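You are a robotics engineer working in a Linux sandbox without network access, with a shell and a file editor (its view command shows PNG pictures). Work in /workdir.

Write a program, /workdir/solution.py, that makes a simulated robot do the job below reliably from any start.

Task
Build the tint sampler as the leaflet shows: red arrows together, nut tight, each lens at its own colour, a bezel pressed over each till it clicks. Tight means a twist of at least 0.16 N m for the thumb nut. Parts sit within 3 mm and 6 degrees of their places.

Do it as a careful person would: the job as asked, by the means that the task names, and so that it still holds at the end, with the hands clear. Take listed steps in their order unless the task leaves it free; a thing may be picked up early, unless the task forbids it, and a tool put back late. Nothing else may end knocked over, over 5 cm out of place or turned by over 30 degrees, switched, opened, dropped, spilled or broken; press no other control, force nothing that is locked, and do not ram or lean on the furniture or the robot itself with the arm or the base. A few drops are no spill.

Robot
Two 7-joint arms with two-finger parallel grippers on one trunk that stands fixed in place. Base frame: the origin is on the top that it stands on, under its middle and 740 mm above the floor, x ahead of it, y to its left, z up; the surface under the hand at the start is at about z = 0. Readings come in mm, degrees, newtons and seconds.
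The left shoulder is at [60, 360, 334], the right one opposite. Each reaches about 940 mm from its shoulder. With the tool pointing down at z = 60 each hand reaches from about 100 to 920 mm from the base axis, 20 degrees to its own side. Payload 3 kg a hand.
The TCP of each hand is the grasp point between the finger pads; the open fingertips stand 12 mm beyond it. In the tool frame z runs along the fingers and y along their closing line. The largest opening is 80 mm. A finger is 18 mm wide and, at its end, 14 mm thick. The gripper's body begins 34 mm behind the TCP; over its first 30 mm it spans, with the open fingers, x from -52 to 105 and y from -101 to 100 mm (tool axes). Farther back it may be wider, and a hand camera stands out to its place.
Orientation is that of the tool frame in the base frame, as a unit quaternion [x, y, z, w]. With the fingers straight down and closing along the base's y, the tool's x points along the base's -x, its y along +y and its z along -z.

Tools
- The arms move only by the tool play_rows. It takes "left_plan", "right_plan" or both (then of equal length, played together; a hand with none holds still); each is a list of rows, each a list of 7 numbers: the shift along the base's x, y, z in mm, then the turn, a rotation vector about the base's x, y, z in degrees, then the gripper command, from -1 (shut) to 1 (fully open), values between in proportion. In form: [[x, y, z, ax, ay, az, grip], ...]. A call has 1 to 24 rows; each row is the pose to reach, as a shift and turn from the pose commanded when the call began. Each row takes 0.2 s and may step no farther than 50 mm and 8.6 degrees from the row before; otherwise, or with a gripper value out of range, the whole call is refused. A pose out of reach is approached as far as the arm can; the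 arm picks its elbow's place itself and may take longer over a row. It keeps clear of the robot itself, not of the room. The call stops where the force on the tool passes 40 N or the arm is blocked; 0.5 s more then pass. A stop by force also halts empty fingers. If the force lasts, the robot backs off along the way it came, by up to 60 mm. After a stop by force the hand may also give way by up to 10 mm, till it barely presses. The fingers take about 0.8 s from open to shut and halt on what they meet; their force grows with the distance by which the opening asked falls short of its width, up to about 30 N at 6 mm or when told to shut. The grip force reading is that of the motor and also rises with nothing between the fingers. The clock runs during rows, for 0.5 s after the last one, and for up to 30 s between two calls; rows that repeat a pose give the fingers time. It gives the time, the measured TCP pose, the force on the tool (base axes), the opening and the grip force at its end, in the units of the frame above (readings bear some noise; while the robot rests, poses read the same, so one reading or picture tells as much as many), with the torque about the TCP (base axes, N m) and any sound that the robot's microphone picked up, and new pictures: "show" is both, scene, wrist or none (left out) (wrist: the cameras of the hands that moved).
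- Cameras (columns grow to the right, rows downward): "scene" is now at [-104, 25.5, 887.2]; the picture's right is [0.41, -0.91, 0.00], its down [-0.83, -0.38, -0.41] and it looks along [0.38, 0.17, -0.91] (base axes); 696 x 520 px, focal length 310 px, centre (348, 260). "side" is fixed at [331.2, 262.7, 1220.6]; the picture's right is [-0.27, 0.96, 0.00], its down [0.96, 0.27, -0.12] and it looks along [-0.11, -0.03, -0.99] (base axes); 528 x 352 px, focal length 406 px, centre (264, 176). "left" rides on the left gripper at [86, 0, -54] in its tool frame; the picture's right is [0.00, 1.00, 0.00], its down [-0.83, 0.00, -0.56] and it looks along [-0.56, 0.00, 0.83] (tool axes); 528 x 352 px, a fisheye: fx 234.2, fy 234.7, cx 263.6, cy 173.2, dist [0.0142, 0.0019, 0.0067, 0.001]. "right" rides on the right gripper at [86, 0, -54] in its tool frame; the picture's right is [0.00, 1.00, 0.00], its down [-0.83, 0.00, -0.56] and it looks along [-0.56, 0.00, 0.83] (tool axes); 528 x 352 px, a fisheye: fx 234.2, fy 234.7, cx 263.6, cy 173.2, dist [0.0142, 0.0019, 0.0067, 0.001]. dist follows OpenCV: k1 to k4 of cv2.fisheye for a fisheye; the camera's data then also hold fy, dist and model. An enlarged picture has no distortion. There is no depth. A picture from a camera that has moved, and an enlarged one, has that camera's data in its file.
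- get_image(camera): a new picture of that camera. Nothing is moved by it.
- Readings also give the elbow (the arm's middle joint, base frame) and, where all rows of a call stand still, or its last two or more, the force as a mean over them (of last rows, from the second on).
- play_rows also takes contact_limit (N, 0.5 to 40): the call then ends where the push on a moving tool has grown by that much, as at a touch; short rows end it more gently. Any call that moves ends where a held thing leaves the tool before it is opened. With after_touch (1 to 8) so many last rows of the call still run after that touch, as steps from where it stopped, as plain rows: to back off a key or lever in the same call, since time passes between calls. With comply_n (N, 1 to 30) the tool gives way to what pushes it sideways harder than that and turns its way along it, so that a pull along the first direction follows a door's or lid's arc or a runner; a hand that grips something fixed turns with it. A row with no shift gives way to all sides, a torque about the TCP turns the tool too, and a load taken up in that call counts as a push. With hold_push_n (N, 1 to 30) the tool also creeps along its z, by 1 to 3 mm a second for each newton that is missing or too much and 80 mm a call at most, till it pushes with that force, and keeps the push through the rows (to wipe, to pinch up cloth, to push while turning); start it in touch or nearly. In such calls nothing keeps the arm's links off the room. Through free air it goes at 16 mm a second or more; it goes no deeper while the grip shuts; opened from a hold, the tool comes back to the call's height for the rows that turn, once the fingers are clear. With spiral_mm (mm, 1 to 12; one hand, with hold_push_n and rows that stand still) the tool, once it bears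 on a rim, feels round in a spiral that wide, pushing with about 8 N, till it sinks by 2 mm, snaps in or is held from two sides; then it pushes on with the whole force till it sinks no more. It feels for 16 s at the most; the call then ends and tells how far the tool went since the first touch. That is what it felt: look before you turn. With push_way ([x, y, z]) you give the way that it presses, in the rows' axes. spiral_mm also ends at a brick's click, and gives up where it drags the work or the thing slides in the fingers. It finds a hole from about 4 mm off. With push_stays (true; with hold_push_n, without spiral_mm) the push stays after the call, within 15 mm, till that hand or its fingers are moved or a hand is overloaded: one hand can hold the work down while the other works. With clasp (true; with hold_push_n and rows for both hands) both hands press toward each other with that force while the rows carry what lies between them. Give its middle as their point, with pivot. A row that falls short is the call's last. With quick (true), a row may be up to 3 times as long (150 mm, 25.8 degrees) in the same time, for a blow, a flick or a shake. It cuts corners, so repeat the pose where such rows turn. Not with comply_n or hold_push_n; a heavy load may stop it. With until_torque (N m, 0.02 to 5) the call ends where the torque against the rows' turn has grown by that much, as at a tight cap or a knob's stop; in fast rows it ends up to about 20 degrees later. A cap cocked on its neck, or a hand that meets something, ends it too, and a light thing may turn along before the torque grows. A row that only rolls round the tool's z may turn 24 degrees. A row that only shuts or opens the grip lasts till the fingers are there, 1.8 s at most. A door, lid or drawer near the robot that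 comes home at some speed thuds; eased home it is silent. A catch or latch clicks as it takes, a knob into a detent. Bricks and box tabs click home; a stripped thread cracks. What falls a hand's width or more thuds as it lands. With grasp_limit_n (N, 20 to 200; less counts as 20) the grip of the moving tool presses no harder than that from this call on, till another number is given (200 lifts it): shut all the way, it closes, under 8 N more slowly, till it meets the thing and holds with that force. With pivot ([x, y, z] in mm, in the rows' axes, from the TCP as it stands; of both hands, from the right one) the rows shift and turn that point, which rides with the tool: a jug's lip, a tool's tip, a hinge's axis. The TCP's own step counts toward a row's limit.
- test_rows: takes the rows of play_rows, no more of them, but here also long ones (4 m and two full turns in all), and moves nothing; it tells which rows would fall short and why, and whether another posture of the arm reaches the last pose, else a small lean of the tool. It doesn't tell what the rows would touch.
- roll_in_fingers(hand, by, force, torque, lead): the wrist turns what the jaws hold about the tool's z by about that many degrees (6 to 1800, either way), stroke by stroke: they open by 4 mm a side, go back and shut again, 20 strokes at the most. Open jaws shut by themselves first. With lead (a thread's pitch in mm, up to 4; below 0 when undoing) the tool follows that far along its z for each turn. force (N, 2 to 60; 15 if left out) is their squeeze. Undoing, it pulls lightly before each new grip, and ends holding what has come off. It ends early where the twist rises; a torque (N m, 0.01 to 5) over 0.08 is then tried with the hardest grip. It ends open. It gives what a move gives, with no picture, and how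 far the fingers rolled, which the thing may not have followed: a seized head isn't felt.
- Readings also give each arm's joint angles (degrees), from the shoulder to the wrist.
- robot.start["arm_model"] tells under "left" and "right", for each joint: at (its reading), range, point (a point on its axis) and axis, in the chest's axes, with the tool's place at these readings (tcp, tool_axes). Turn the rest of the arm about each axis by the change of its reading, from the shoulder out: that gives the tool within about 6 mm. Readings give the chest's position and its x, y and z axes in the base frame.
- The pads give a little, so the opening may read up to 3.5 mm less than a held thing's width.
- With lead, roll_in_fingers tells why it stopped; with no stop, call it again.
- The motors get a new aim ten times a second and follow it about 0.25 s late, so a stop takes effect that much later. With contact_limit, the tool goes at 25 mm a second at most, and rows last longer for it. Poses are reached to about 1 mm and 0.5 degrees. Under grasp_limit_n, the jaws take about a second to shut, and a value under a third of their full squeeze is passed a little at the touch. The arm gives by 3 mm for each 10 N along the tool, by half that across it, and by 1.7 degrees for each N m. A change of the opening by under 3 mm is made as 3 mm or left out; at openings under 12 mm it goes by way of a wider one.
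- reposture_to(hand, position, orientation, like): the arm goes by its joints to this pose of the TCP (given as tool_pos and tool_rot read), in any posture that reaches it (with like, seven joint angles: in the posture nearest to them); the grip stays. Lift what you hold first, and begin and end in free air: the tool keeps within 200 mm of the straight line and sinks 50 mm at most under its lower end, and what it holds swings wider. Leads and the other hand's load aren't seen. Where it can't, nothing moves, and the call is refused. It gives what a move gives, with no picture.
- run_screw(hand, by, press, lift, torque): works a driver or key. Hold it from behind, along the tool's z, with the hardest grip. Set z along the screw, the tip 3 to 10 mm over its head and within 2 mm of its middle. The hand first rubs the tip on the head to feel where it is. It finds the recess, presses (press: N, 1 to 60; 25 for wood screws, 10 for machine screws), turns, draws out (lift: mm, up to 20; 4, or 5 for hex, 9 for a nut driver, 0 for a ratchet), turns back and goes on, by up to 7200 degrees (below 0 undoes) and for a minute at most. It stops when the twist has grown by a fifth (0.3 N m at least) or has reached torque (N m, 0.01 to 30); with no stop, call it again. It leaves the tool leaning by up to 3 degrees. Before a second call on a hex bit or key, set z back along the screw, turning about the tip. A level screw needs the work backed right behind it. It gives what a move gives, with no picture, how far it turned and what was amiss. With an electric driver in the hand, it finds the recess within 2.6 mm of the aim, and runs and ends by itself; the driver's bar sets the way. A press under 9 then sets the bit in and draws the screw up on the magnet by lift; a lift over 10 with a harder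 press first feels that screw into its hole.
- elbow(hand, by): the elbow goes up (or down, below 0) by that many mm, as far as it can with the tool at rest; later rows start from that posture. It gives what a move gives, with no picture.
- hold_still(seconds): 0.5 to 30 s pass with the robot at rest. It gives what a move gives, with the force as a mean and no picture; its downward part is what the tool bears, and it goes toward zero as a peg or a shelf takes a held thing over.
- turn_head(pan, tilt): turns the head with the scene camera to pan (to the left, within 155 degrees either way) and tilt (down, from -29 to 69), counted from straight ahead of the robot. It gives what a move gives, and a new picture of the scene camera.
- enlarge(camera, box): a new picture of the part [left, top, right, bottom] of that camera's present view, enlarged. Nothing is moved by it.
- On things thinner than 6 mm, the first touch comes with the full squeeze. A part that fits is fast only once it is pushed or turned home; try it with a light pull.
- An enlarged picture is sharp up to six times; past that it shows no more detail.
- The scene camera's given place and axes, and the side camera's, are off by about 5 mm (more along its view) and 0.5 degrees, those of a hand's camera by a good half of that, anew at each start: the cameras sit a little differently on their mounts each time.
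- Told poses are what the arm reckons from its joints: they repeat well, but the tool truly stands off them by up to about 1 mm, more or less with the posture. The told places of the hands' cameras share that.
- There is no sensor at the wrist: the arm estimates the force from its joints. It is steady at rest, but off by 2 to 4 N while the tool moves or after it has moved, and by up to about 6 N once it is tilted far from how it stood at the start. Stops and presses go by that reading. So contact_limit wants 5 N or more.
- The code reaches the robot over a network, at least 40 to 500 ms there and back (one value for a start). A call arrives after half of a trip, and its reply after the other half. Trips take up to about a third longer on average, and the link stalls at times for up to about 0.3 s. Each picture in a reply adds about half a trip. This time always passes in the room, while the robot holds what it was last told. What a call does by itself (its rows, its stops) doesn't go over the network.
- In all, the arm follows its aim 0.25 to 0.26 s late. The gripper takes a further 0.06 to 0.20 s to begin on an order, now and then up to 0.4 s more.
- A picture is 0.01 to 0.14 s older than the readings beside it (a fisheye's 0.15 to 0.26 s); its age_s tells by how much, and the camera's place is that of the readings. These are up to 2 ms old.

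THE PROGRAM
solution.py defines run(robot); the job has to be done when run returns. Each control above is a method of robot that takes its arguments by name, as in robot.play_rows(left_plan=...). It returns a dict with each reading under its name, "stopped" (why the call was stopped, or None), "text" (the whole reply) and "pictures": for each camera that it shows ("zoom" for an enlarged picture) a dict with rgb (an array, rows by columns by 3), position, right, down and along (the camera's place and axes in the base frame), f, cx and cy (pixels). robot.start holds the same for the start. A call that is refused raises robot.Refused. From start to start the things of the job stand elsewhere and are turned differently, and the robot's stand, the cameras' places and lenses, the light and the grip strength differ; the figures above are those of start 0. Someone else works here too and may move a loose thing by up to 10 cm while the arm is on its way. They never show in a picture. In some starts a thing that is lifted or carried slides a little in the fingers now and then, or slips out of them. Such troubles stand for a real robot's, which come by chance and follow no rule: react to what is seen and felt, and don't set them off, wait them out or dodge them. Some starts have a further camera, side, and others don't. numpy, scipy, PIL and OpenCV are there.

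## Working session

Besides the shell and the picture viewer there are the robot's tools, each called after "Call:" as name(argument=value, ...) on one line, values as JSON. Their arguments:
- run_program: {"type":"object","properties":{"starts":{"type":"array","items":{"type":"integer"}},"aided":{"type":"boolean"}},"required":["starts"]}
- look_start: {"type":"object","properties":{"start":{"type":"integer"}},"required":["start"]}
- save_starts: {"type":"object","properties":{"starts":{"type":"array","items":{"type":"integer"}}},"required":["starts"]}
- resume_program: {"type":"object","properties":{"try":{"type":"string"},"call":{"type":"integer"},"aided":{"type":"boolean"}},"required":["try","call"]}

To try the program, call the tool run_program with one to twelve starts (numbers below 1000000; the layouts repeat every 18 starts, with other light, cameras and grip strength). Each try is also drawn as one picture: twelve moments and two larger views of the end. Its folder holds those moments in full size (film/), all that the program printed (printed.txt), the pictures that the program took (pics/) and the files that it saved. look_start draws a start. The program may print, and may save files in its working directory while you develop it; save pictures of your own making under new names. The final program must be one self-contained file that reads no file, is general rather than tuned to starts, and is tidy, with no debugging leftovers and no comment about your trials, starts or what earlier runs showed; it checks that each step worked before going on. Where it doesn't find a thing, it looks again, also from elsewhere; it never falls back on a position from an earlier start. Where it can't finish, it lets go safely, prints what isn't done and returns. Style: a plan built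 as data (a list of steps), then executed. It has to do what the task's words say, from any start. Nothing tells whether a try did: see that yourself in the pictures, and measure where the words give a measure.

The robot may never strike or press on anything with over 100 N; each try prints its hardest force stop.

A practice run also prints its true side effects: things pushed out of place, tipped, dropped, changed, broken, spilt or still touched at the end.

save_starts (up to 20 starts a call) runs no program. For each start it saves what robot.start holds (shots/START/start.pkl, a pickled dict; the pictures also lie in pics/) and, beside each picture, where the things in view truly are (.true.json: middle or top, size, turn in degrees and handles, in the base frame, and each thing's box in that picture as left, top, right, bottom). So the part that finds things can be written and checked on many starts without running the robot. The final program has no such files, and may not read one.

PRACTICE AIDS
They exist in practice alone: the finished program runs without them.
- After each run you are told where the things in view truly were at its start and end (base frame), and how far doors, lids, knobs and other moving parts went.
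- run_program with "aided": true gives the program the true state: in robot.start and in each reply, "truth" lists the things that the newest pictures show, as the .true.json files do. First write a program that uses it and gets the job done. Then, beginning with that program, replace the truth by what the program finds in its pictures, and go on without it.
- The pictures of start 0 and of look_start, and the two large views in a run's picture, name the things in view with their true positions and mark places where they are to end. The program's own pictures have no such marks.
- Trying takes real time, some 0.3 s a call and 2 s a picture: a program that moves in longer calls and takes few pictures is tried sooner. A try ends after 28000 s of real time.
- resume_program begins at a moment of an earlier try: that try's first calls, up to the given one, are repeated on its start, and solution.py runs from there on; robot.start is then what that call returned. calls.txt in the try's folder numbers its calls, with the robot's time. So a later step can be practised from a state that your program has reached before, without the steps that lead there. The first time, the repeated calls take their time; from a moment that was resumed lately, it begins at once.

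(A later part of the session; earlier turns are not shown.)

```bash
cd /workdir; cat src/f_hand.py src/g_room.py
```

```text
# ---------------------------------------------------------------- the hands

MOUNT = Pose([86.2, 0.0, -53.8], turn([0, -34.22, 0]) @ [[0, -1, 0], [1, 0, 0], [0, 0, 1]])
SHUT = 0.0
# A parked arm points outward, with its shoulder's housing turned out of the other hand's way.
BERTH = np.array([-135.0, 14.0, 48.0, 106.0, -11.0, 64.0, -84.0])


class Setback(Exception):
    """Something went wrong that another try may mend."""


class Refusal(Setback):
    """The robot would not do a call; nothing has moved."""


class Link:
    """The robot, with its newest readings and the snaps and pops of catches that it has heard."""

    def __init__(self, robot):
        self.robot, self.readings, self.sounds = robot, robot.start, []

    def __call__(self, control, **arguments):
        try:
            reply = getattr(self.robot, control)(**arguments)
        except self.robot.Refused as refusal:
            raise Refusal(f"{control} was refused: {refusal}") from None
        if "left_tool_pos" in reply:
            self.readings = reply
        self.sounds += re.findall("snap|pop", str(reply.get("heard")))
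        return reply

    def clicked(self, since):
        """Whether a catch has taken, and not let go again, after so many sounds."""
        return self.sounds[since:][-1:] == ["snap"]

    def enlarged(self, name, whole, pixels):
        """An enlarged view of the square round these pixels of a camera's whole view."""
        low, high = np.clip(pixels.min(0), 0, whole.size), np.clip(pixels.max(0), 0, whole.size)
        half = np.clip((high - low).max() / 2, whole.size[0] / 12, whole.size[1] / 2)
        middle = np.clip((low + high) / 2, half, whole.size - half)
        box = [int(round(edge)) for edge in (*(middle - half), *(middle + half))]
        return View(self("enlarge", camera=name, box=box)["pictures"]["zoom"], whole.camera)


def pad_shape(width):
    """The borders of the black finger pads, in the tool frame."""
    borders = [([8.64, 9.33, -6.0], [8.64, 9.33, 7.5]), ([7.0, 8.25, -6.55], [-7.5, 8.25, -6.55]),
               ([8.64, 2.5, 8.5], [8.64, 7.5, 8.5]), ([-8.64, 2.5, -6.55], [-8.64, 7.5, -6.55])]
    edges = [line(*(np.add(ends, [0, width / 2, 0]) * [1, side, 1])) for ends in borders for side in (-1, 1)]
    return Shape(joined(edges), [], width / 2, 0.0)


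class Hand:
    """One arm with its gripper and camera. Its aim is the pose that the tool would take in free air."""

    def __init__(self, link, side):
        start = link.robot.start
        self.link, self.side, self.lens = link, side, start["pictures"][side]
        self.chain = Chain(start["arm_model"][side], Pose(start["chest position"], np.transpose(start["chest axes"])))
        self.outward = np.sign(self.chain.shoulder[1])
        self.berth = self.chain.forward(BERTH[None])[2][0]
        self.mount, self.aim, self.opening = MOUNT, self.pose, FULL_OPENING
        self.load = self.hold = None  # the thing in the fingers, and its pose in the tool frame
        self.taken = self.posture  # the posture that it last went to by its joints
        self.failures = []  # the postures at both ends of each move that it did not make

    def reading(self, name):
        return np.array(self.link.readings[f"{self.side}_{name}"], float)

    @property
    def pose(self):
        return Pose(self.reading("tool_pos"), Rotation.from_quat(self.reading("tool_rot")).as_matrix())

    @property
    def yaw(self):
        return float(bearing(self.pose.R[:, 1])) - 90

    @property
    def lean(self):
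        return -5 * round(np.degrees(np.arcsin(np.clip(self.pose.R[2, 0], -1, 1))) / 5)

    @property
    def posture(self):
        return self.reading("joint angles")

    @property
    def width(self):
        return float(self.reading("width"))

    @property
    def parked(self):
        return apart(self.pose.p, self.berth) < 20

    def failed(self, goals, start=None):
        """How often the arm has failed to get to postures like these, or to get there from one like the start."""
        def like(these, that):
            return np.abs(these - that)[..., :6].max(-1) < 10

        return sum(like(goals, b) * (start is None or like(start, a)) for a, b in self.failures)

    def at(self, place):
        """The tool at a place, turned as it is now."""
        return Pose(place, tool_axes(self.yaw, self.lean))

    def play(self, poses, **options):
        """Plays one row for each pose."""
        grip = 2 * self.opening / FULL_OPENING - 1
        rows = [[*(pose.p - self.aim.p), *turn_of(pose.R @ self.aim.R.T), grip] for pose in poses]
        reply = self.link("play_rows", **{f"{self.side}_plan": np.round(rows, 3).tolist()}, **options)
        self.aim = self.pose if reply["stopped"] else poses[-1]
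        if "near the robot" in str(reply["stopped"]):
            self.failures.append((self.posture, self.taken))
        return reply

    def follow(self, poses, **options):
        """Plays any number of poses, and returns why it was stopped, if it was."""
        stops = (self.play(poses[first:first + ROWS], **options)["stopped"] for first in range(0, len(poses), ROWS))
        return next(filter(None, stops), None)

    def way(self, goal, step=ROW_SHIFT):
        """Poses along the straight way to the goal."""
        start = self.aim
        shift, spin_by = goal.p - start.p, turn_of(goal.R @ start.R.T)
        count = int(max(np.linalg.norm(shift) / step, np.linalg.norm(spin_by) / ROW_TURN)) + 1
        return [start.turned(spin_by * share).shifted(shift * share) for share in np.arange(1, count + 1) / count]

    def move(self, goal, **options):
        """Goes straight to a pose in free air."""
        step = ROW_DESCENT if goal.p[2] < self.aim.p[2] - 5 else ROW_SHIFT
        for _ in range(3):
            stopped = self.follow(self.way(goal, step) + [goal], **options)
            if stopped:
                raise Setback(f"the {self.side} hand stopped: {stopped}")
            self.aim = self.pose
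            if np.linalg.norm(self.aim.p - goal.p) < 1.0:
                return
        if np.linalg.norm(self.aim.p - goal.p) > 3.0:
            raise Setback(f"the {self.side} hand fell short of its goal")

    def lower(self, goal, feel=25.0):
        """Goes down to a pose, feeling its way over the last stretch; False if it met something."""
        feel += 20.0 * bool(self.lean)
        if self.aim.p[2] > goal.p[2] + feel + 3:
            self.move(goal.shifted(feel * UP))
        return not self.follow(self.way(goal, 2.5) + [goal], contact_limit=7)

    def rise(self, height=None):
        height = height or hover(self.lean)
        if self.pose.p[2] < height - 3:
            self.move(Pose([*self.pose.p[:2], height], self.pose.R))

    def rock_down(self, goal, high, low):
        """Goes from one height over a pose to another, rocking so that a held part finds its way in.

        Returns how far above the pose the tool ends.
        """
        rocks = 4.0 * np.sin(0.4 * np.pi * np.arange(21)) * (0.6 if self.load.kind == "wheel" else 1.0)
        rows = [goal.turned(rock * UP).shifted(z * UP) for rock, z in zip(rocks, np.linspace(high, low, len(rocks)))]
        self.play(rows, contact_limit=16)
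        return self.pose.p[2] - goal.p[2]

    def screw(self, angle, pitch=PITCH, step=ROW_ROLL, **options):
        """Turns clockwise, and sinks as a thread of this pitch does."""
        turns = np.linspace(0, angle, int(angle / step) + 2)[1:]
        return self.play([self.aim.turned(-by * UP).shifted(-pitch * by / 360 * UP) for by in turns], **options)

    def grip(self, opening):
        if opening != self.opening:
            self.opening = opening
            self.play([self.aim])

    def take_posture(self, posture, splits=3):
        """Goes by the joints to a posture; in shorter legs if the robot refuses the whole way."""
        points, _, place, axes = self.chain.forward(posture[None])
        try:
            reply = self.link("reposture_to", hand=self.side, position=place[0].tolist(), like=posture.tolist(),
                              orientation=Rotation.from_matrix(axes[0]).as_quat().tolist())
        except Refusal:
            if not splits:
                raise
            self.take_posture((self.posture + posture) / 2, splits - 1)
            return self.take_posture(posture, splits - 1)
        self.aim, self.taken = self.pose, posture
        if reply["stopped"] or np.linalg.norm(self.reading("elbow") - points[0, 3]) > 60:
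            raise Setback(f"the {self.side} arm did not reach its posture: {reply['stopped']}")

    def look(self, points=None):
        """The camera's view, enlarged round the points if there are any, with the hand masked."""
        tool = self.pose
        if points is None:
            view = View(self.link("get_image", camera=self.side)["pictures"][self.side], tool @ self.mount)
        else:
            whole = View(self.lens, tool @ self.mount)
            view = self.link.enlarged(self.side, whole, whole.project(points))
        for side in (-1, 1):
            outward = np.array([1, side, 1])
            pad = grid([-9.5, 9.5], self.width / 2 + np.array([-0.5, 15.0]), [-7.0, 10.0])
            root = grid([-12.0, 12.0], self.width / 2 + np.array([10.0, 30.0]), [-36.0])
            view.hide(tool(pad * outward))
            view.hide(tool(np.vstack([pad[pad[:, 2] < 0], root]) * outward))
        for y in range(-120, 120, 20):
            view.hide(tool(grid([-25.0, 25.0], [y, y + 20], [-32.0, -60.0])))
        return view

    def calibrate(self):
        """Finds where the camera truly sits from its picture of the open fingers."""
        shape, whole = pad_shape(self.width), View(self.lens, MOUNT)
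        view = self.link.enlarged(self.side, whole, whole.project(1.2 * shape.outline.points))
        fit = view.locate(shape, Pose([0, 0, 0]), np.array([3.0, 3.0, 3.0, 0.05, 0.05, 0.05]))
        if fit.support > 0.6:
            self.mount = fit.pose.inverse() @ MOUNT
        return fit.support > 0.6


# ---------------------------------------------------------------- keeping clear

ALL_YAWS = np.arange(0.0, 360.0, 15.0)
SWINGS = [-150, -135, -120, -45, -30, 0, 30, 45, 120, 135, 150]
LEANS = (15, 20)  # so far the tool may lean to reach a part that lies close to a pedestal
BINS, BINS_TOP, WALL = 110.0, 220.0, 200.0  # the bins and the bench's back wall begin so far behind the leaflet
LOWEST_WRIST = 115.0
SHYNESS = 45.0  # the robot refuses to bring one arm nearer than this to the other
# The head's mast and an arm's pedestal as posts: x, y, radius, top. The pedestal includes the robot's own margin.
MAST = [(0, 0, 55, 105), (38, 0, 34, 105), (-10, 0, 32, 300), (-50, 0, 50, 900)]
PEDESTAL = np.array([(-60, 0, 96, 125), (-80, 0, 85, 140), (0, 0, 98, 334)])
# The gripper, its camera and the wrist as balls in the tool frame: x, y, z, radius.
GRIPPER = np.vstack([grid([-18, 22], [-89, -45, 0, 45, 89], [-46, -85], [13]), grid([0], [0], [-135, -200, -255], [48]),
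                     [[-36, 0, -56, 17], [36, 0, -56, 22], [62, 0, -56, 20], [86, 0, -58, 24]]])
FINGER = np.vstack([grid([-5, 5], [4, 10], [7.5], [4.5]), [[0, 8, -6, 11], [0, 17, -24, 14]]])

Stance = namedtuple("Stance", "merit posture hand")


def best_of(options):
    return max(options, key=lambda option: option[0])


def tool_balls(opening, load=None, hold=None):
    """Balls round the hand and what it holds, in the tool frame."""
    finger = FINGER + [0, opening / 2, 0, 0]
    balls = [GRIPPER, finger, finger * [1, -1, 1, 1]]
    if load:
        rim = (SHAPES[load].radius - 5) * heading(np.arange(0, 360, 15 if load == "wheel" else 60)) + 5 * UP
        balls.append(np.column_stack([hold(rim), np.full(len(rim), 5.0)]))
    return np.vstack(balls)


def arm_balls(chain, postures, tool):
    """Balls round an arm, as centres and radii: one set for the upper arm and one for all beyond the elbow."""
    points, directions, place, axes = chain.forward(postures)
    shoulder, upper_end, elbow, wrist = (points[:, joint] for joint in (0, 2, 3, 4))
    upper = [shoulder + share * (upper_end - shoulder) for share in (0.3, 0.55, 0.8)]
    upper += [joint + side * 62 * directions[:, k] for joint, k in ((shoulder, 1), (elbow, 3)) for side in (-1, 1)]
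    fore = [wrist - back * directions[:, 4] for back in (0, 80, 160, 240)]
    fore += [wrist + side * 45 * directions[:, 5] for side in (-1, 1)]
    hand = tool[:, :3] @ axes.transpose(0, 2, 1) + place[:, None]
    return (np.stack(upper, 1), np.full(len(upper), 60.0)), \
        (np.concatenate([np.stack(fore, 1), hand], 1), np.concatenate([np.full(len(fore), 50.0), tool[:, 3]]))


def gap(these, those):
    """The least distance between two sets of balls, for each posture."""
    return (np.linalg.norm(these[0][:, :, None] - those[0][:, None], axis=-1) - these[1][:, None] - those[1]).min((1, 2))


class Room:
    """What stands on the table, and postures and routes that keep the arms clear of it."""

    def __init__(self, hands):
        self.hands, self.things, self.leaflet = hands, [], None
        self.snags = []  # places where a finger met something unseen
        self.whim, self.chance = 0.0, np.random.default_rng(0)  # after setbacks, a whim varies the stances and the margins

    def other(self, hand):
        return next(other for other in self.hands if other is not hand)

    def posts(self, but=None):
        """Upright cylinders round all that is in the way: x, y, radius, top."""
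        held = [but, *(hand.load for hand in self.hands)]
        table = (0, 0, 5000, 0 if self.leaflet else LEAFLET_HEIGHT)
        standing = [post for thing in self.things if thing.pose and thing not in held for post in thing.posts]
        pedestals = [post + [*hand.chain.shoulder[:2], -20 * self.whim, 0] for hand in self.hands for post in PEDESTAL]
        return np.array([table, *MAST, *pedestals, *self.snags, *standing], float)

    def clearance(self, hand, postures, tool, posts):
        """How far the arm keeps from everything, for each posture."""
        upper, outer = arm_balls(hand.chain, postures, tool)
        centres, radii = outer
        aside = apart(centres[:, :, None], posts) - posts[:, 2]
        above = centres[:, :, None, 2] - posts[:, 3]
        distance = np.where((aside > 0) & (above > 0), np.hypot(aside, above), np.maximum(aside, above))
        distance = distance.min(2, initial=1000.0)
        if self.leaflet:
            x, y, z = np.moveaxis(self.leaflet.inverse()(centres), -1, 0)
            face = (z * LEAFLET_DEPTH - x * LEAFLET_HEIGHT) / np.hypot(LEAFLET_DEPTH, LEAFLET_HEIGHT)
            outside = np.max([face, -x, np.abs(y) - LEAFLET_WIDTH / 2, z - LEAFLET_HEIGHT], 0)
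            rear = self.leaflet.p[0] + np.where((y > 0) & (z < BINS_TOP), BINS, WALL)
            distance = np.min([distance, outside - 8, rear - centres[..., 0]], 0)
        own = upper[0][:, :5], upper[1][:5]
        parked = arm_balls(self.other(hand).chain, BERTH[None], GRIPPER)[0]
        return np.min([(distance - radii).min(1), gap(outer, own), gap(outer, parked) - SHYNESS], 0)

    def merits(self, hand, place, opening, yaws, lean=0.0):
        """For each yaw and each way to hold the arm, the posture over a place and its merit for going down there.

        The merit grows with the slack of the joints and with the clearance, and is negative where there is none.
        """
        posts, tool = self.posts(), tool_balls(opening)
        posts = posts[(apart(posts, place) > posts[:, 2]) & (apart(posts, place) < posts[:, 2] + 330)]
        yaw, swing, flip = grid(yaws, SWINGS, [1, -1]).T
        heights = max(hover(lean), place[2]), place[2]
        high, low = (hand.chain.solve([*place[:2], z], yaw, swing, flip, lean) for z in heights)
        slack = np.minimum(hand.chain.slack(high), hand.chain.slack(low))
        merit = np.full(len(yaw), -100.0)
        fit = (slack > (2.0 if lean else 3.5)) & (hand.chain.forward(low)[0][:, 4, 2] > LOWEST_WRIST)
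        if fit.any():
            clear = np.minimum(*(self.clearance(hand, postures[fit], tool, posts) for postures in (high, low)))
            ease = np.minimum(slack[fit], 15) + 0.3 * np.minimum(clear, 30) + np.minimum(clear, 8)
            ease -= 0.3 * np.abs(swing[fit]) ** 0.5 + 2.0 * (flip[fit] < 0)
            ease *= 1 - self.whim * self.chance.random(fit.sum())
            merit[fit] = np.where(clear > 1, np.maximum(ease, 0.1) * 0.2 ** hand.failed(high[fit]), clear - 2)
        merit -= 3e-4 * np.nan_to_num(np.abs(high - hand.posture).max(1)) * merit.clip(0)
        return merit.reshape(len(yaws), -1), high.reshape(len(yaws), -1, 7)

    def stances(self, hand, place, opening, yaws=ALL_YAWS, lean=0.0):
        """The best stance over a place for each yaw."""
        merits, postures = self.merits(hand, place, opening, yaws, lean)
        return [Stance(merits[k, best], postures[k, best], hand) for k, best in enumerate(merits.argmax(1))]

    def stance(self, hands, place, opening, yaws=ALL_YAWS, lean=0.0):
        """The best stance of these hands over a place; an arm that is out already is preferred."""
        options = [best_of(self.stances(hand, place, opening, yaws, lean)) for hand in hands]
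        return max(options, key=lambda stance: stance.merit * (1 if stance.hand.parked else 2))

    def swivel(self, hand, place, opening):
        """The stance over a place from which the hand can turn clockwise for long, and that angle."""
        merits, postures = self.merits(hand, place, opening, ALL_YAWS)
        ahead = np.minimum.accumulate([np.roll(merits, k, 0) for k in range(len(ALL_YAWS) - 1)])
        scores = ahead * np.linspace(0, 1, len(ahead))[:, None, None]
        steps, *start = np.unravel_index(scores.argmax(), scores.shape)
        return Stance(scores.max(), postures[tuple(start)], hand), ALL_YAWS[steps]

    def route(self, hand, goal, margin):
        """Postures up to the goal, between which the arm can go straight by its joints; None if there are none."""
        chain, start, posts = hand.chain, hand.posture, self.posts()
        tool = tool_balls(hand.width, hand.load and hand.load.kind, hand.hold)
        at_ends = self.clearance(hand, np.array([start, goal]), tool, posts)

        def free(a, b):
            shares = np.linspace(0, 1, 4 + int(np.abs(b - a).max() / 4))[:, None]
            postures = a + shares * (b - a)
            places = chain.forward(postures)[2]
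            strays = np.linalg.norm(places - places[0] - shares * (places[-1] - places[0]), axis=1).max()
            if strays > 160 or places[:, 2].min() < min(places[0, 2], places[-1, 2]) - 35 or hand.failed(b, a):
                return False
            from_ends = np.abs(postures[:, None] - [start, goal]).max(2)
            needed = np.minimum((at_ends - 4 + 0.02 * margin * from_ends).min(1), margin)
            return (self.clearance(hand, postures, tool, posts) > needed).all()

        def cost(*postures):
            """A short way is best, and a low one with a load."""
            height = chain.forward(np.array(postures))[2][:, 2].max() if hand.load else 0.0
            return np.linalg.norm(np.diff(postures, axis=0), axis=1).sum() + 0.7 * height

        if free(start, goal):
            return [goal]
        ends = chain.forward(np.array([start, goal]))[2] - chain.shoulder
        reaches = [min(*apart(ends), 230), 260, 340, 420, 560]
        share, reach, height, swing = grid(np.linspace(0, 1, 5), reaches, [130, 200, 320], SWINGS).T
        places = reach[:, None] * heading(np.interp(share, [0, 1], bearing(ends))) + chain.shoulder * [1, 1, 0]
        vias = chain.solve(places + height[:, None] * UP, 0.0, swing)
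        vias[:, 6] = np.interp(share, [0, 1], [start[6], goal[6]])
        vias = vias[(chain.slack(vias) > 3.5) & (hand.failed(vias) == 0)]
        vias = sorted(vias[self.clearance(hand, vias, tool, posts) > margin], key=lambda via: cost(start, via, goal))
        firsts, lasts = [], []
        for via in vias:
            first, last = free(start, via), free(via, goal)
            if first and last:
                return [via, goal]
            firsts += [via] * int(first)
            lasts += [via] * int(last)
        pairs = sorted(((a, b) for a in firsts[:40] for b in lasts[:40]), key=lambda pair: cost(start, *pair, goal))
        return next(([a, b, goal] for a, b in pairs if free(a, b)), None)

    def go(self, hand, goal):
        """Takes an arm to a posture. A move that fails is avoided from then on, and one that is refused is undone."""
        if np.abs(goal - hand.posture).max() < 0.5:
            return
        route = self.route(hand, goal, 25.0) or self.route(hand, goal, 10.0)
        for posture in route or [goal]:
            start = hand.posture
            hand.failures.append((start, posture))
            if not route:
                raise Setback(f"there is no clear route for the {hand.side} arm")
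            try:
                hand.take_posture(posture)
            except Refusal:
                hand.take_posture(start)
                raise
            hand.failures.pop()

    def park(self, hand):
        """Puts an arm away at its own side."""
        if not hand.parked:
            self.go(hand, BERTH)

    def travel(self, stance):
        """Takes one arm to a stance, with the other one out of the way."""
        if stance.merit <= 0:
            raise Setback(f"the {stance.hand.side} hand has no room there")
        self.park(self.other(stance.hand))
        self.go(stance.hand, stance.posture)
        return stance.hand
```

```bash
cd /workdir; cat src/h_stock.py src/i_handle.py
```

```text
# ---------------------------------------------------------------- taking stock

TILES, TILE_REACH = grid([100, 500], [-600, -200, 200, 600], [0]), 200.0
# Places and yaws from which the left hand looks round when the head's camera isn't enough; the right one mirrors them.
LOOKOUTS = [([430, 640, 400], -150), ([420, 130, 400], 180), ([150, 760, 400], -120)]
OVERLOOK = 300.0  # from this height a hand's camera sees all of the sampler
SURE, REMEMBERED = 0.64, 0.56  # merits: of a sighting that ends the search, and of the place where a thing last was
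AT_SEAT = 7.0  # a part that lies nearer than this to its seat is worked into it where it lies


class Stock:
    """Knows where the parts are, and looks for them when that is in doubt."""

    def __init__(self, link, room):
        self.link, self.room = link, room
        self.foot, self.wheel, self.nut = Thing("foot"), Thing("wheel"), Thing("nut")
        self.lenses = {colour: Thing("lens", colour) for colour in TINTS}
        self.bezels = [Thing("bezel") for _ in POCKETS]
        self.parts = [self.foot, self.wheel, self.nut, *self.bezels, *self.lenses.values()]
        room.things += self.parts
        self.in_doubt = True
        self.drift = np.zeros(3)  # by how much the head's camera misplaces things
        self.decoys = []  # the kinds and places at which a close look found nothing
        self.overview = self.mat = self.bare = None

    def loose(self, kind):
        return [thing for thing in self.parts if thing.kind == kind and (thing.seat is None or kind == "foot")]

    def floor(self, place):
        """The height of the surface that a small part would lie on at a place."""
        on_wheel = self.wheel.seat is not None and apart(place, self.wheel.pose.p) < WHEEL_RADIUS
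        return (FOOT_TOP + PLATE) * on_wheel

    def may_lie(self, view, thing, pose):
        """Whether a small part can be at a pose in a view: it rests on something, and has its own colour there."""
        if thing.kind not in SMALL:
            return True
        shape, fitted = SHAPES[thing.kind], [part for part in self.parts if part.seat]
        place = middle(shape, pose)
        under = [post[3] for part in fitted for post in part.posts if apart(place, post) < post[2] + shape.radius]
        taken = any(part.kind == thing.kind and apart(place, part.pose.p) < AT_SEAT for part in fitted)
        if taken or not self.floor(place) - 4.5 < underside(shape, pose) < max([PEG_TOP, *under]) + 4.5:
            return False
        if thing.kind == "lens" and self.floor(place):
            if apart(place, self.wheel.pose.p) < HUB_RADIUS or tint_misfits(view, pose)[thing.colour] > 0.08:
                return False
        return credible(view, thing.kind, pose)

    def views(self, whole, enlarge):
        """Enlarged views, with their centres, of the tiles and the large parts that a camera sees."""
        border = leaflet_border(10)
        leaflet = self.room.leaflet(np.vstack([border, border * [1, 1, 0]]))
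        whole.hide(leaflet)
        large = [found.pose.p for kind in ("foot", "wheel") if self.loose(kind)
                 for found in matches(whole, SHAPES[kind], FROM_AFAR[kind][0], [300, 0], 750)[:1]]
        for centre, reach in [(centre, 30.0) for centre in large] + [(tile, TILE_REACH) for tile in TILES]:
            pixels = whole.project(centre + grid(*[np.linspace(-reach, reach, 5)] * 2, [0]))
            if whole.shows(pixels).mean() > 0.4 and (whole.fisheye is None or whole.scale(centre) > 0.3):
                margin = reach + (35 if reach == TILE_REACH else FOOT_RADIUS)
                view = enlarge(centre + grid([-margin, margin], [-margin, margin], [0]))
                view.hide(leaflet)
                yield view, centre, reach

    def head_views(self):
        for hand in self.room.hands:
            self.room.park(hand)
        for pan, tilt in ((0, 62), (15, 55), (-15, 55)):
            picture = self.link("turn_head", pan=pan, tilt=tilt)["pictures"]["scene"]
            whole = View(picture, told_camera(picture).shifted(self.drift))
            leaflet = find_leaflet(whole)
            if leaflet.support > 0.4:
                self.room.leaflet, self.overview = leaflet.pose, whole
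                return self.views(whole, lambda points: self.link.enlarged("scene", whole, whole.project(points)))
        raise Setback("the leaflet is nowhere to be seen")

    def rounds(self):
        """The views of a search, one standpoint after another; first those on the leaflet's side of the bench."""
        yield self.head_views(), True
        for place, yaw in LOOKOUTS:
            for hand in sorted(self.room.hands, key=lambda hand: -hand.outward * self.room.leaflet.p[1]):
                with suppress(Setback):
                    posture = hand.chain.solve(np.multiply(place, [1, hand.outward, 1]), yaw * hand.outward)[0]
                    self.room.travel(Stance(1, posture, hand)).grip(FULL_OPENING)
                    yield self.views(hand.look(), hand.look), False

    def inspect_sampler(self):
        """Sightings, from straight above, of the mounted sampler and of loose parts that lie on it or beside it."""
        hand = self.room.travel(self.room.stance(self.room.hands, self.foot.pose(OVERLOOK * UP), FULL_OPENING))
        hand.grip(FULL_OPENING)
        view = hand.look(envelope(self.foot.pose, FOOT_RADIUS + 60, FOOT_TOP))
        foot = pinpoint(view, self.foot, 45, self.may_lie)
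        if foot is None:
            return []
        self.move_sampler(foot.shifted(FOOT_TOP * UP))
        self.refit_sampler(view, (-3, 0, 3))
        white = ring_colour(view, foot, [117, 120, 123], FOOT_TOP).min()
        vacant = [pocket for pocket in self.wheel.pose(POCKETS)
                  if ring_colour(view, Pose(pocket), [4, 8], 0).min() > 0.8 * white]
        strays = [found for kind in SMALL if self.loose(kind) for height in (0, FOOT_TOP + RIM_TOP)
                  for found in sightings(view, kind, foot(height * UP), FOOT_RADIUS + 40)
                  if (apart(found.pose.p, foot.p) < FOOT_RADIUS) == (height > 0)
                  and any(self.may_lie(view, thing, found.pose) for thing in self.loose(kind))
                  and not (kind == "lens" and any(apart(found.pose.p, pocket) < AT_SEAT for pocket in vacant))]
        return [Sighting("foot", self.foot.pose, 2.0), *strays]

    def merit(self, thing, found):
        """How well a sighting suits a thing, by its support, its colour and what is known of its place."""
        stayed = bool(thing.pose and apart(thing.pose.p, found.pose.p) < 25)
        misled = sum(kind == thing.kind and apart(place, found.pose.p) < 20 for kind, place in self.decoys)
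        return found.support + 0.05 * stayed - 0.15 * misled - min(3 * found.misfits.get(thing.colour, 0), 0.3)

    def likeliest(self, sighted):
        """Shares the sightings out among the loose things; where a thing last was counts as a weak sighting."""
        remembered = [Sighting(kind, thing.pose, REMEMBERED, thing.rough, {other: other != thing.colour for other in TINTS})
                      for kind in FROM_AFAR for thing in self.loose(kind) if thing.pose]
        distinct, shares = [], {}
        for found in sorted(sighted, key=lambda found: (list(FROM_AFAR).index(found.kind), -found.support)) + remembered:
            if not any(explained_by(found, other) for other in distinct):
                distinct.append(found)
        for kind in FROM_AFAR:
            things, options = self.loose(kind), [found for found in distinct if found.kind == kind]
            merits = np.reshape([self.merit(thing, found) for thing in things for found in options], (len(things), len(options)))
            shares.update({things[row]: options[column] for row, column in zip(*linear_sum_assignment(merits, True))})
        return shares

    def survey(self):
        """Looks for the loose parts from one standpoint after another, till all are clearly seen."""
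        wanted = [thing for kind in FROM_AFAR for thing in self.loose(kind)]
        sighted = self.inspect_sampler() if self.wheel.seat else []
        for views, rough in self.rounds():
            sighted += [found for view, centre, reach in views for kind in FROM_AFAR if self.loose(kind)
                        for found in sightings(view, kind, centre, reach, rough, fallen=self.mat is not None)]
            shares = self.likeliest(sighted)
            if all(thing in shares and self.merit(thing, shares[thing]) > SURE for thing in wanted):
                break
        missing = [thing.name for thing in wanted if not thing.pose and thing not in shares]
        if missing:
            raise Setback("not found: " + ", ".join(missing))
        for thing, found in shares.items():
            if not thing.seat:
                thing.pose, thing.rough = found.pose, found.rough
            elif apart(thing.pose.p, found.pose.p) > 6 or abs(wrap(thing.pose.yaw - found.pose.yaw)) > 5:
                self.move_sampler(found.pose.shifted(FOOT_TOP * UP))
        if self.mat is None:
            self.note_fixtures()
        self.bare, self.in_doubt = bare_places(self.overview, self.mat), False

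    def note_fixtures(self):
        """Notes the pegs that the lenses lie on, and the colour of the mat."""
        for lens in self.lenses.values():
            self.room.things.append(Thing("peg", pose=level(lens.pose.p * [1, 1, 0])))
            self.room.things[-1].rough = lens.rough
        self.mat = np.nanmedian([ring_colour(self.overview, bezel.pose, [36, 40], 0) for bezel in self.bezels], 0)

    def correct(self, thing, pose):
        """Takes a close sighting over. What the head's camera saw along with the thing is off by as much."""
        if thing.rough and abs(pose.p[2] - thing.pose.p[2]) < 5:
            error = (pose.p - thing.pose.p) * [1, 1, 0]
            self.drift += error
            self.room.leaflet = self.room.leaflet.shifted(error)
            for other in self.room.things:
                other.pose = other.pose.shifted(error * other.rough)
        thing.pose, thing.rough = pose, False

    def check_tint(self, lens, view):
        """If a lens proves to have the colour of another loose one, the two were mixed up."""
        misfits = tint_misfits(view, lens.pose)
        other = min(self.loose("lens"), key=lambda other: misfits[other.colour] - 0.01 * (other is lens))
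        if other is not lens:
            lens.pose, lens.rough, other.pose, other.rough = other.pose, other.rough, lens.pose, lens.rough
            raise Setback(f"this is the {other.name}")

    def miss(self, thing):
        self.in_doubt = True
        self.decoys.append((thing.kind, thing.pose.p))
        raise Setback(f"the {thing.name} is not where it was")

    def fit(self, thing, seat):
        thing.seat, thing.pose, thing.rough = seat, self.wheel.pose @ seat, False

    def move_sampler(self, wheel):
        for thing in self.parts:
            thing.pose = wheel @ thing.seat if thing.seat else thing.pose

    def refit_sampler(self, view, turns=(0,)):
        """Finds the mounted wheel anew in a close view; it may have turned by about one of these angles."""
        covered = [apart(POCKETS, bezel.seat.p).argmin() for bezel in self.bezels if bezel.seat]
        shape, spread = wheel_shape(covered, bool(self.nut.seat)), np.array([3, 3, 0.8, 0.1, 0.1, 1.5])
        guesses = [level([*self.wheel.pose.p[:2], FOOT_TOP], self.wheel.pose.yaw + by) for by in turns]
        fit = max((view.locate(shape, guess, spread) for guess in guesses), key=lambda fit: fit.support)
        if fit.support < 0.42:
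            self.miss(self.wheel)
        self.move_sampler(level(fit.pose.p, fit.pose.yaw))


# ---------------------------------------------------------------- handling parts

# How each kind is held: the opening on the way down, the reading with it in the fingers, and the height of the
# grasp point over its underside.
Grip = namedtuple("Grip", "wide width height")
GRIPS = {"wheel": Grip(50.0, 33.0, 20.0), "nut": Grip(44.0, 28.8, 16.0),
         "lens": Grip(52.0, 37.9, 12.3), "bezel": Grip(65.0, 50.9, 14.3)}
ASKEW = 4.0  # a part that leans more than this in the fingers is laid down and taken again
TUMBLED = 50.0  # a part that leans more than this has to be turned over
TIPS_BACK = 74.0  # let go with less lean than this, a part tips onto its underside
# For each lean with which a part may be let go, how low the grasp point can get over the table.
LOWEST = {0: TIP + 0.5, 15: TIP + 2.8, 20: TIP + 3.5, -30: TIP + 4.5, -60: 25.0, -90: 57.0}
SPARE = 3.5  # a part that has fallen on the sampler is still gripped from this much higher up
SEARCH = 35.0  # how far from its expected place a close look seeks a thing


def grips(hand, kind):
    return abs(hand.width - GRIPS[kind].width) < 3.0


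def lies_at(thing, seat):
    return apart(thing.pose.p, seat.p) < AT_SEAT and thing.pose.tilt < 25


def grasp_point(kind, pose):
    """Where the grasp point goes for a part that lies so; the fingers reach lower on one that leans."""
    shape = SHAPES[kind]
    if kind == "wheel":
        return pose(GRIPS[kind].height * UP)
    return middle(shape, pose) + (GRIPS[kind].height - shape.height / 2 - np.interp(slant(pose), [10, 35], [0, 5])) * UP


def grasp_yaws(pose, step=15.0):
    """A part that leans is taken at the ends of its level diameter."""
    if slant(pose) < 8:
        return np.arange(0.0, 360.0, step)
    return bearing(pose.R[:, 2]) + grid([0, 180], [-8, 0, 8]).sum(1)


def release(hold, lean):
    """The lean with which to let go of a part, so that it lies or tips right side up, and whether it will."""
    tilts = {option: (Pose([0, 0, 0], tool_axes(0.0, option)) @ hold).tilt for option in LOWEST}
    best = min(tilts, key=lambda option: (np.clip(tilts[option], 35, TIPS_BACK), option != lean))
    return best, tilts[best] < TIPS_BACK


class Handler:
    """Picks parts up, carries them and lets them go."""

    def __init__(self, room, stock):
        self.room, self.stock, self.hands = room, stock, room.hands

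    def look_at(self, hand, thing):
        shape = SHAPES[thing.kind]
        return hand.look(None if shape.radius > 100 else envelope(level(thing.pose.p), shape.radius + SEARCH, shape.height))

    def sight(self, hand, thing):
        """Finds exactly how a thing under the hand lies, and returns the view."""
        view, upturned = self.look_at(hand, thing), thing.pose.tilt > 90
        pose = pinpoint(view, thing, SEARCH, self.stock.may_lie)
        if pose is None:
            self.stock.miss(thing)
        self.stock.correct(thing, pose)
        if thing.kind == "lens" and not self.on_sampler(thing):
            self.stock.check_tint(thing, view)
        if thing.kind == "lens" and upturned:  # from here a lens looks the same either side up
            thing.pose = overturned(SHAPES["lens"], pose)
        return view

    def visit(self, thing, yaws=ALL_YAWS):
        """Brings an open hand over a thing, and returns the hand."""
        hand = self.room.travel(self.room.stance(self.hands, [*thing.pose.p[:2], HOVER], FULL_OPENING, yaws))
        hand.grip(FULL_OPENING)
        return hand

    def on_sampler(self, thing):
        return apart(thing.pose.p, self.stock.foot.pose.p) < FOOT_RADIUS and thing is not self.stock.foot

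    def reaches(self, kind, seat):
        """How well the better hand gets a part to a seat, at either of two yaws that lie next to each other."""
        place, opening = grasp_point(kind, seat), GRIPS[kind].wide
        merits = [[stance.merit for stance in self.room.stances(hand, place, opening)] for hand in self.hands]
        return np.reshape(merits, (2, -1, 2)).max(1).min(1).max()

    def takes(self, thing, hand, yaws, lean=0.0):
        """The stances from which a hand takes a thing at these yaws."""
        place = grasp_point(thing.kind, thing.pose) + SPARE * self.on_sampler(thing) * UP
        return self.room.stances(hand, place, GRIPS[thing.kind].wide, yaws, lean)

    def shifting(self, thing, pose):
        """The best stance for taking a thing that lies so, only to lay it down again right side up."""
        options, hands = [], [hand for hand in self.hands if thing.kind in SMALL or self.has_spot(hand, thing)]
        for lean in (0, *LEANS) if thing.kind in SMALL else (0,):
            yaws = grasp_yaws(pose, 5.0 if lean else 15.0)
            rights = [release(Pose([0, 0, 0], axes).inverse() @ pose, lean)[1] for axes in tool_axes(yaws, lean)]
            weights = np.where(rights, 1.0, 0.03) * (0.3 if lean else 1.0)
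            options += [(weight * take.merit, take) for hand in hands or self.hands
                        for weight, take in zip(weights, self.takes(thing, hand, yaws, lean))]
        return best_of(options)[1]

    def choose(self, things, seat):
        """The thing, and the stance over it, from which a hand best brings it to a seat; also whether it can."""
        kind, room = things[0].kind, self.room
        goal, opening = grasp_point(kind, seat), GRIPS[kind].wide
        puts = {hand: room.stances(hand, goal, opening) for hand in self.hands}
        options = []
        for thing in things:
            easiest, yaws = 0.0, grasp_yaws(thing.pose)
            for hand in self.hands if thing.pose.tilt < TUMBLED else ():
                takes = self.takes(thing, hand, yaws)
                ends = [best_of(puts[hand])] * len(takes)
                if kind == "wheel":
                    ends = room.stances(hand, goal, opening, yaws + seat.yaw - thing.pose.yaw)
                for take, put in zip(takes, ends):
                    if take.merit > 0 and put.merit > 0:
                        both = min(take.merit, put.merit) + 0.1 * (take.merit + put.merit)
                        options.append((both * (1 if hand.parked else 1.6), thing, take, True))
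                        easiest = max(easiest, take.merit)
            if easiest < 5:
                take = self.shifting(thing, thing.pose)
                options.append((0.15 * take.merit, thing, take, False))
        return best_of(options)[1:]

    def reach_down(self, hand, thing):
        """Lowers the open fingers round a thing. On the sampler they feel their way as far down as they get."""
        x, y, z = grasp_point(thing.kind, thing.pose) - 0.12 * hand.lean * heading(hand.yaw)
        z, spare = max(z, LOWEST[hand.lean]), SPARE * (self.on_sampler(thing) and thing.kind in SMALL)
        if not hand.lower(hand.at([x, y, z - spare])) and hand.pose.p[2] > z + spare + 0.5:
            for side in (-1, 1):
                x, y, z = hand.pose([0, side * (hand.width / 2 + 7), TIP])
                self.room.snags = self.room.snags[-3:] + [(x, y, 3.0, z + 2)]
            raise Setback(f"the fingers met something beside the {thing.name}")

    def pick(self, thing, stance, seat=None):
        """Takes a thing that lies under the stance and lifts it, unless it is at its seat already."""
        hand, tilt = self.room.travel(stance), thing.pose.tilt
        hand.grip(GRIPS[thing.kind].wide)
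        view = self.sight(hand, thing)
        if seat and lies_at(thing, seat):
            raise Setback(f"the {thing.name} lies at its seat")
        if abs(thing.pose.tilt - tilt) > TUMBLED or np.abs(wrap(grasp_yaws(thing.pose) - hand.yaw)).min() > 8:
            raise Setback(f"the {thing.name} has to be taken another way")
        self.reach_down(hand, thing)
        hand.grip(SHUT)
        if not grips(hand, thing.kind):
            self.stock.miss(thing)
        pose = thing.pose if thing.kind == "wheel" else thing.pose @ level([0, 0, 0], hand.yaw - thing.pose.yaw)
        hand.hold = hand.pose.inverse() @ pose
        if pose.p[2] < 3:
            thing.rest = pose.p * [1, 1, 0]
        if self.on_sampler(thing):
            hand.move(hand.aim.shifted(10 * UP), contact_limit=9)
        hand.load = thing
        hand.rise()
        self.check_load(hand)
        return view

    def note_loss(self, hand):
        """If the load has left the fingers, it has to be looked for."""
        if hand.load and not grips(hand, hand.load.kind):
            hand.load.pose = level([*hand.pose.p[:2], self.stock.floor(hand.pose.p)], hand.load.pose.yaw)
            hand.load, self.stock.in_doubt = None, True

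    def check_load(self, hand):
        name = hand.load.name
        self.note_loss(hand)
        if not hand.load:
            raise Setback(f"the {name} slipped out of the fingers")

    def right_side_up(self, hand):
        """Checks a held lens that has been off its peg, and notes if it is upside down."""
        if hand.load.kind != "lens" or abs(hand.load.pose.p[2] - PEG_TOP) < 4:
            return True
        view = hand.look(envelope(hand.pose @ hand.hold, LENS_RADIUS + 2, LENS_EDGE + 1.5))
        self.refit_hold(hand, view)
        if shows_chamfer(view, hand.pose @ hand.hold):
            hand.hold = overturned(SHAPES["lens"], hand.hold)
        return (hand.pose @ hand.hold).tilt < 90

    def fetch(self, things, seat):
        """Gets one of the things into a hand that can bring it to the seat, by way of the mat if need be."""
        for _ in range(5):
            thing, stance, direct = self.choose(things, seat)
            view = self.pick(thing, stance, seat)
            if direct and thing.pose.tilt < ASKEW and self.right_side_up(stance.hand):
                return stance.hand, view
            self.lay_down(stance.hand)
            things = [thing]
        raise Setback(f"no hand can bring the {thing.name} to its place")

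    def over(self, hand, seat, yaws=ALL_YAWS):
        """The best stance from which a hand sets its load on a seat."""
        return self.room.stance([hand], grasp_point(hand.load.kind, seat), GRIPS[hand.load.kind].wide, yaws)

    def carry(self, stance):
        self.check_load(self.room.travel(stance))

    def refit_hold(self, hand, view):
        """Finds how the load sits in the fingers, and masks it in the view."""
        shape = SHAPES[hand.load.kind]
        spread = [2, 2, 1, 1, 1, 2] if hand.load.kind == "wheel" else [1.8, 0.8, 1, 1, 2.5, 0.1]
        fit = view.locate(shape, hand.pose @ hand.hold, np.array(spread))
        if fit.support > 0.5:
            hand.hold = hand.pose.inverse() @ fit.pose
        if fit.support < 0.5 or fit.pose.tilt > ASKEW:
            raise Setback(f"the {hand.load.name} has shifted in the fingers")
        view.hide(envelope(fit.pose, shape.radius + 2, shape.height + 1))

    def goal(self, hand, seat):
        """The tool's pose with the load at its seat; a round part keeps its yaw."""
        yaw = seat.yaw if hand.load.kind == "wheel" else (hand.pose @ hand.hold).yaw
        return level(seat.p, yaw) @ hand.hold.inverse()

    def line_up(self, stance, seat, height):
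        """Holds the load this high over a seat on the wheel, looks at both, and returns the tool's goal."""
        hand, wheel, shape = stance.hand, self.stock.wheel, SHAPES[stance.hand.load.kind]
        self.carry(stance)
        hand.move(self.goal(hand, wheel.pose @ seat).shifted(height * UP))
        view = hand.look(np.vstack([envelope(hand.pose @ hand.hold, shape.radius + 5, shape.height), envelope(wheel.pose @ seat, 50, 0)]))
        self.check_load(hand)
        self.refit_hold(hand, view)
        self.stock.refit_sampler(view)
        return self.goal(hand, wheel.pose @ seat)

    def let_go(self, hand):
        """Opens the fingers and takes the hand up."""
        if hand.load:
            hand.load.pose, hand.load = hand.pose @ hand.hold, None
        if hand.opening == SHUT:
            hand.grip(round(hand.width + 10))
        hand.rise()

    def spots(self, thing, roomy):
        """Free places of the mat for a thing, each with a worth up to 1 that falls with less room than roomy."""
        (places, bare), posts, radius = self.stock.bare, self.room.posts(thing)[1:], SHAPES[thing.kind].radius
        room = np.minimum(bare, (apart(places[:, None], posts) - posts[:, 2]).min(1))
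        free = (room > radius + 35) & ~(places[:, :2] % 40).any(1)
        spots = list(zip(places[free], room[free]))
        if thing.rest is not None and (apart(thing.rest, posts) - posts[:, 2]).min() > radius:
            spots.append((thing.rest, radius))
        return [(place, min(room / roomy, 1) ** 2) for place, room in spots]

    def has_spot(self, hand, thing):
        wide, _, height = GRIPS[thing.kind]
        return any(self.room.stance([hand], place + height * UP, wide).merit > 0 for place, _ in self.spots(thing, 1))

    def lay_down(self, hand):
        """Lays the load on a bare place of the mat, where both hands reach it if there is such a place.

        The hand leans back as far as it takes for a tumbled load to tip onto its underside.
        """
        thing, (lean, rights) = hand.load, release(hand.hold, hand.lean)
        shape, grip = SHAPES[thing.kind], GRIPS[thing.kind]
        height = 1.2 + max(-underside(shape, Pose([0, 0, 0], tool_axes(0.0, lean)) @ hand.hold), LOWEST[lean])
        spots = self.spots(thing, 100 if lean < 0 else 1)
        if not spots:
            raise Setback(f"there is no room to lay the {thing.name} down")
        options, ample, taker = [], 26 if lean < 0 else 18, hand if lean < 0 else self.room.other(hand)
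        for place, worth in sorted(spots, key=lambda spot: apart(spot[0], hand.pose.p)):
            put = self.room.stance([hand], place + height * UP, grip.wide, lean=lean)
            take = self.room.stance([taker], place + grip.height * UP, grip.wide)
            options.append((worth * min(put.merit, ample) * np.clip(take.merit / 18, 0.1, 1), put))
            if options[-1][0] == ample:
                break
        self.carry(best_of(options)[1])
        hand.lower(Pose([*hand.aim.p[:2], height], hand.aim.R))
        self.let_go(hand)
        lying = level(middle(shape, thing.pose) * [1, 1, 0], thing.pose.yaw)
        thing.pose = lying if rights else overturned(shape, lying)

    def free_hands(self):
        """Leaves both hands empty and at least at their hovering height."""
        for hand in self.hands:
            self.note_loss(hand)
            if hand.load:
                hand.rise()
                self.lay_down(hand)
            self.let_go(hand)
```

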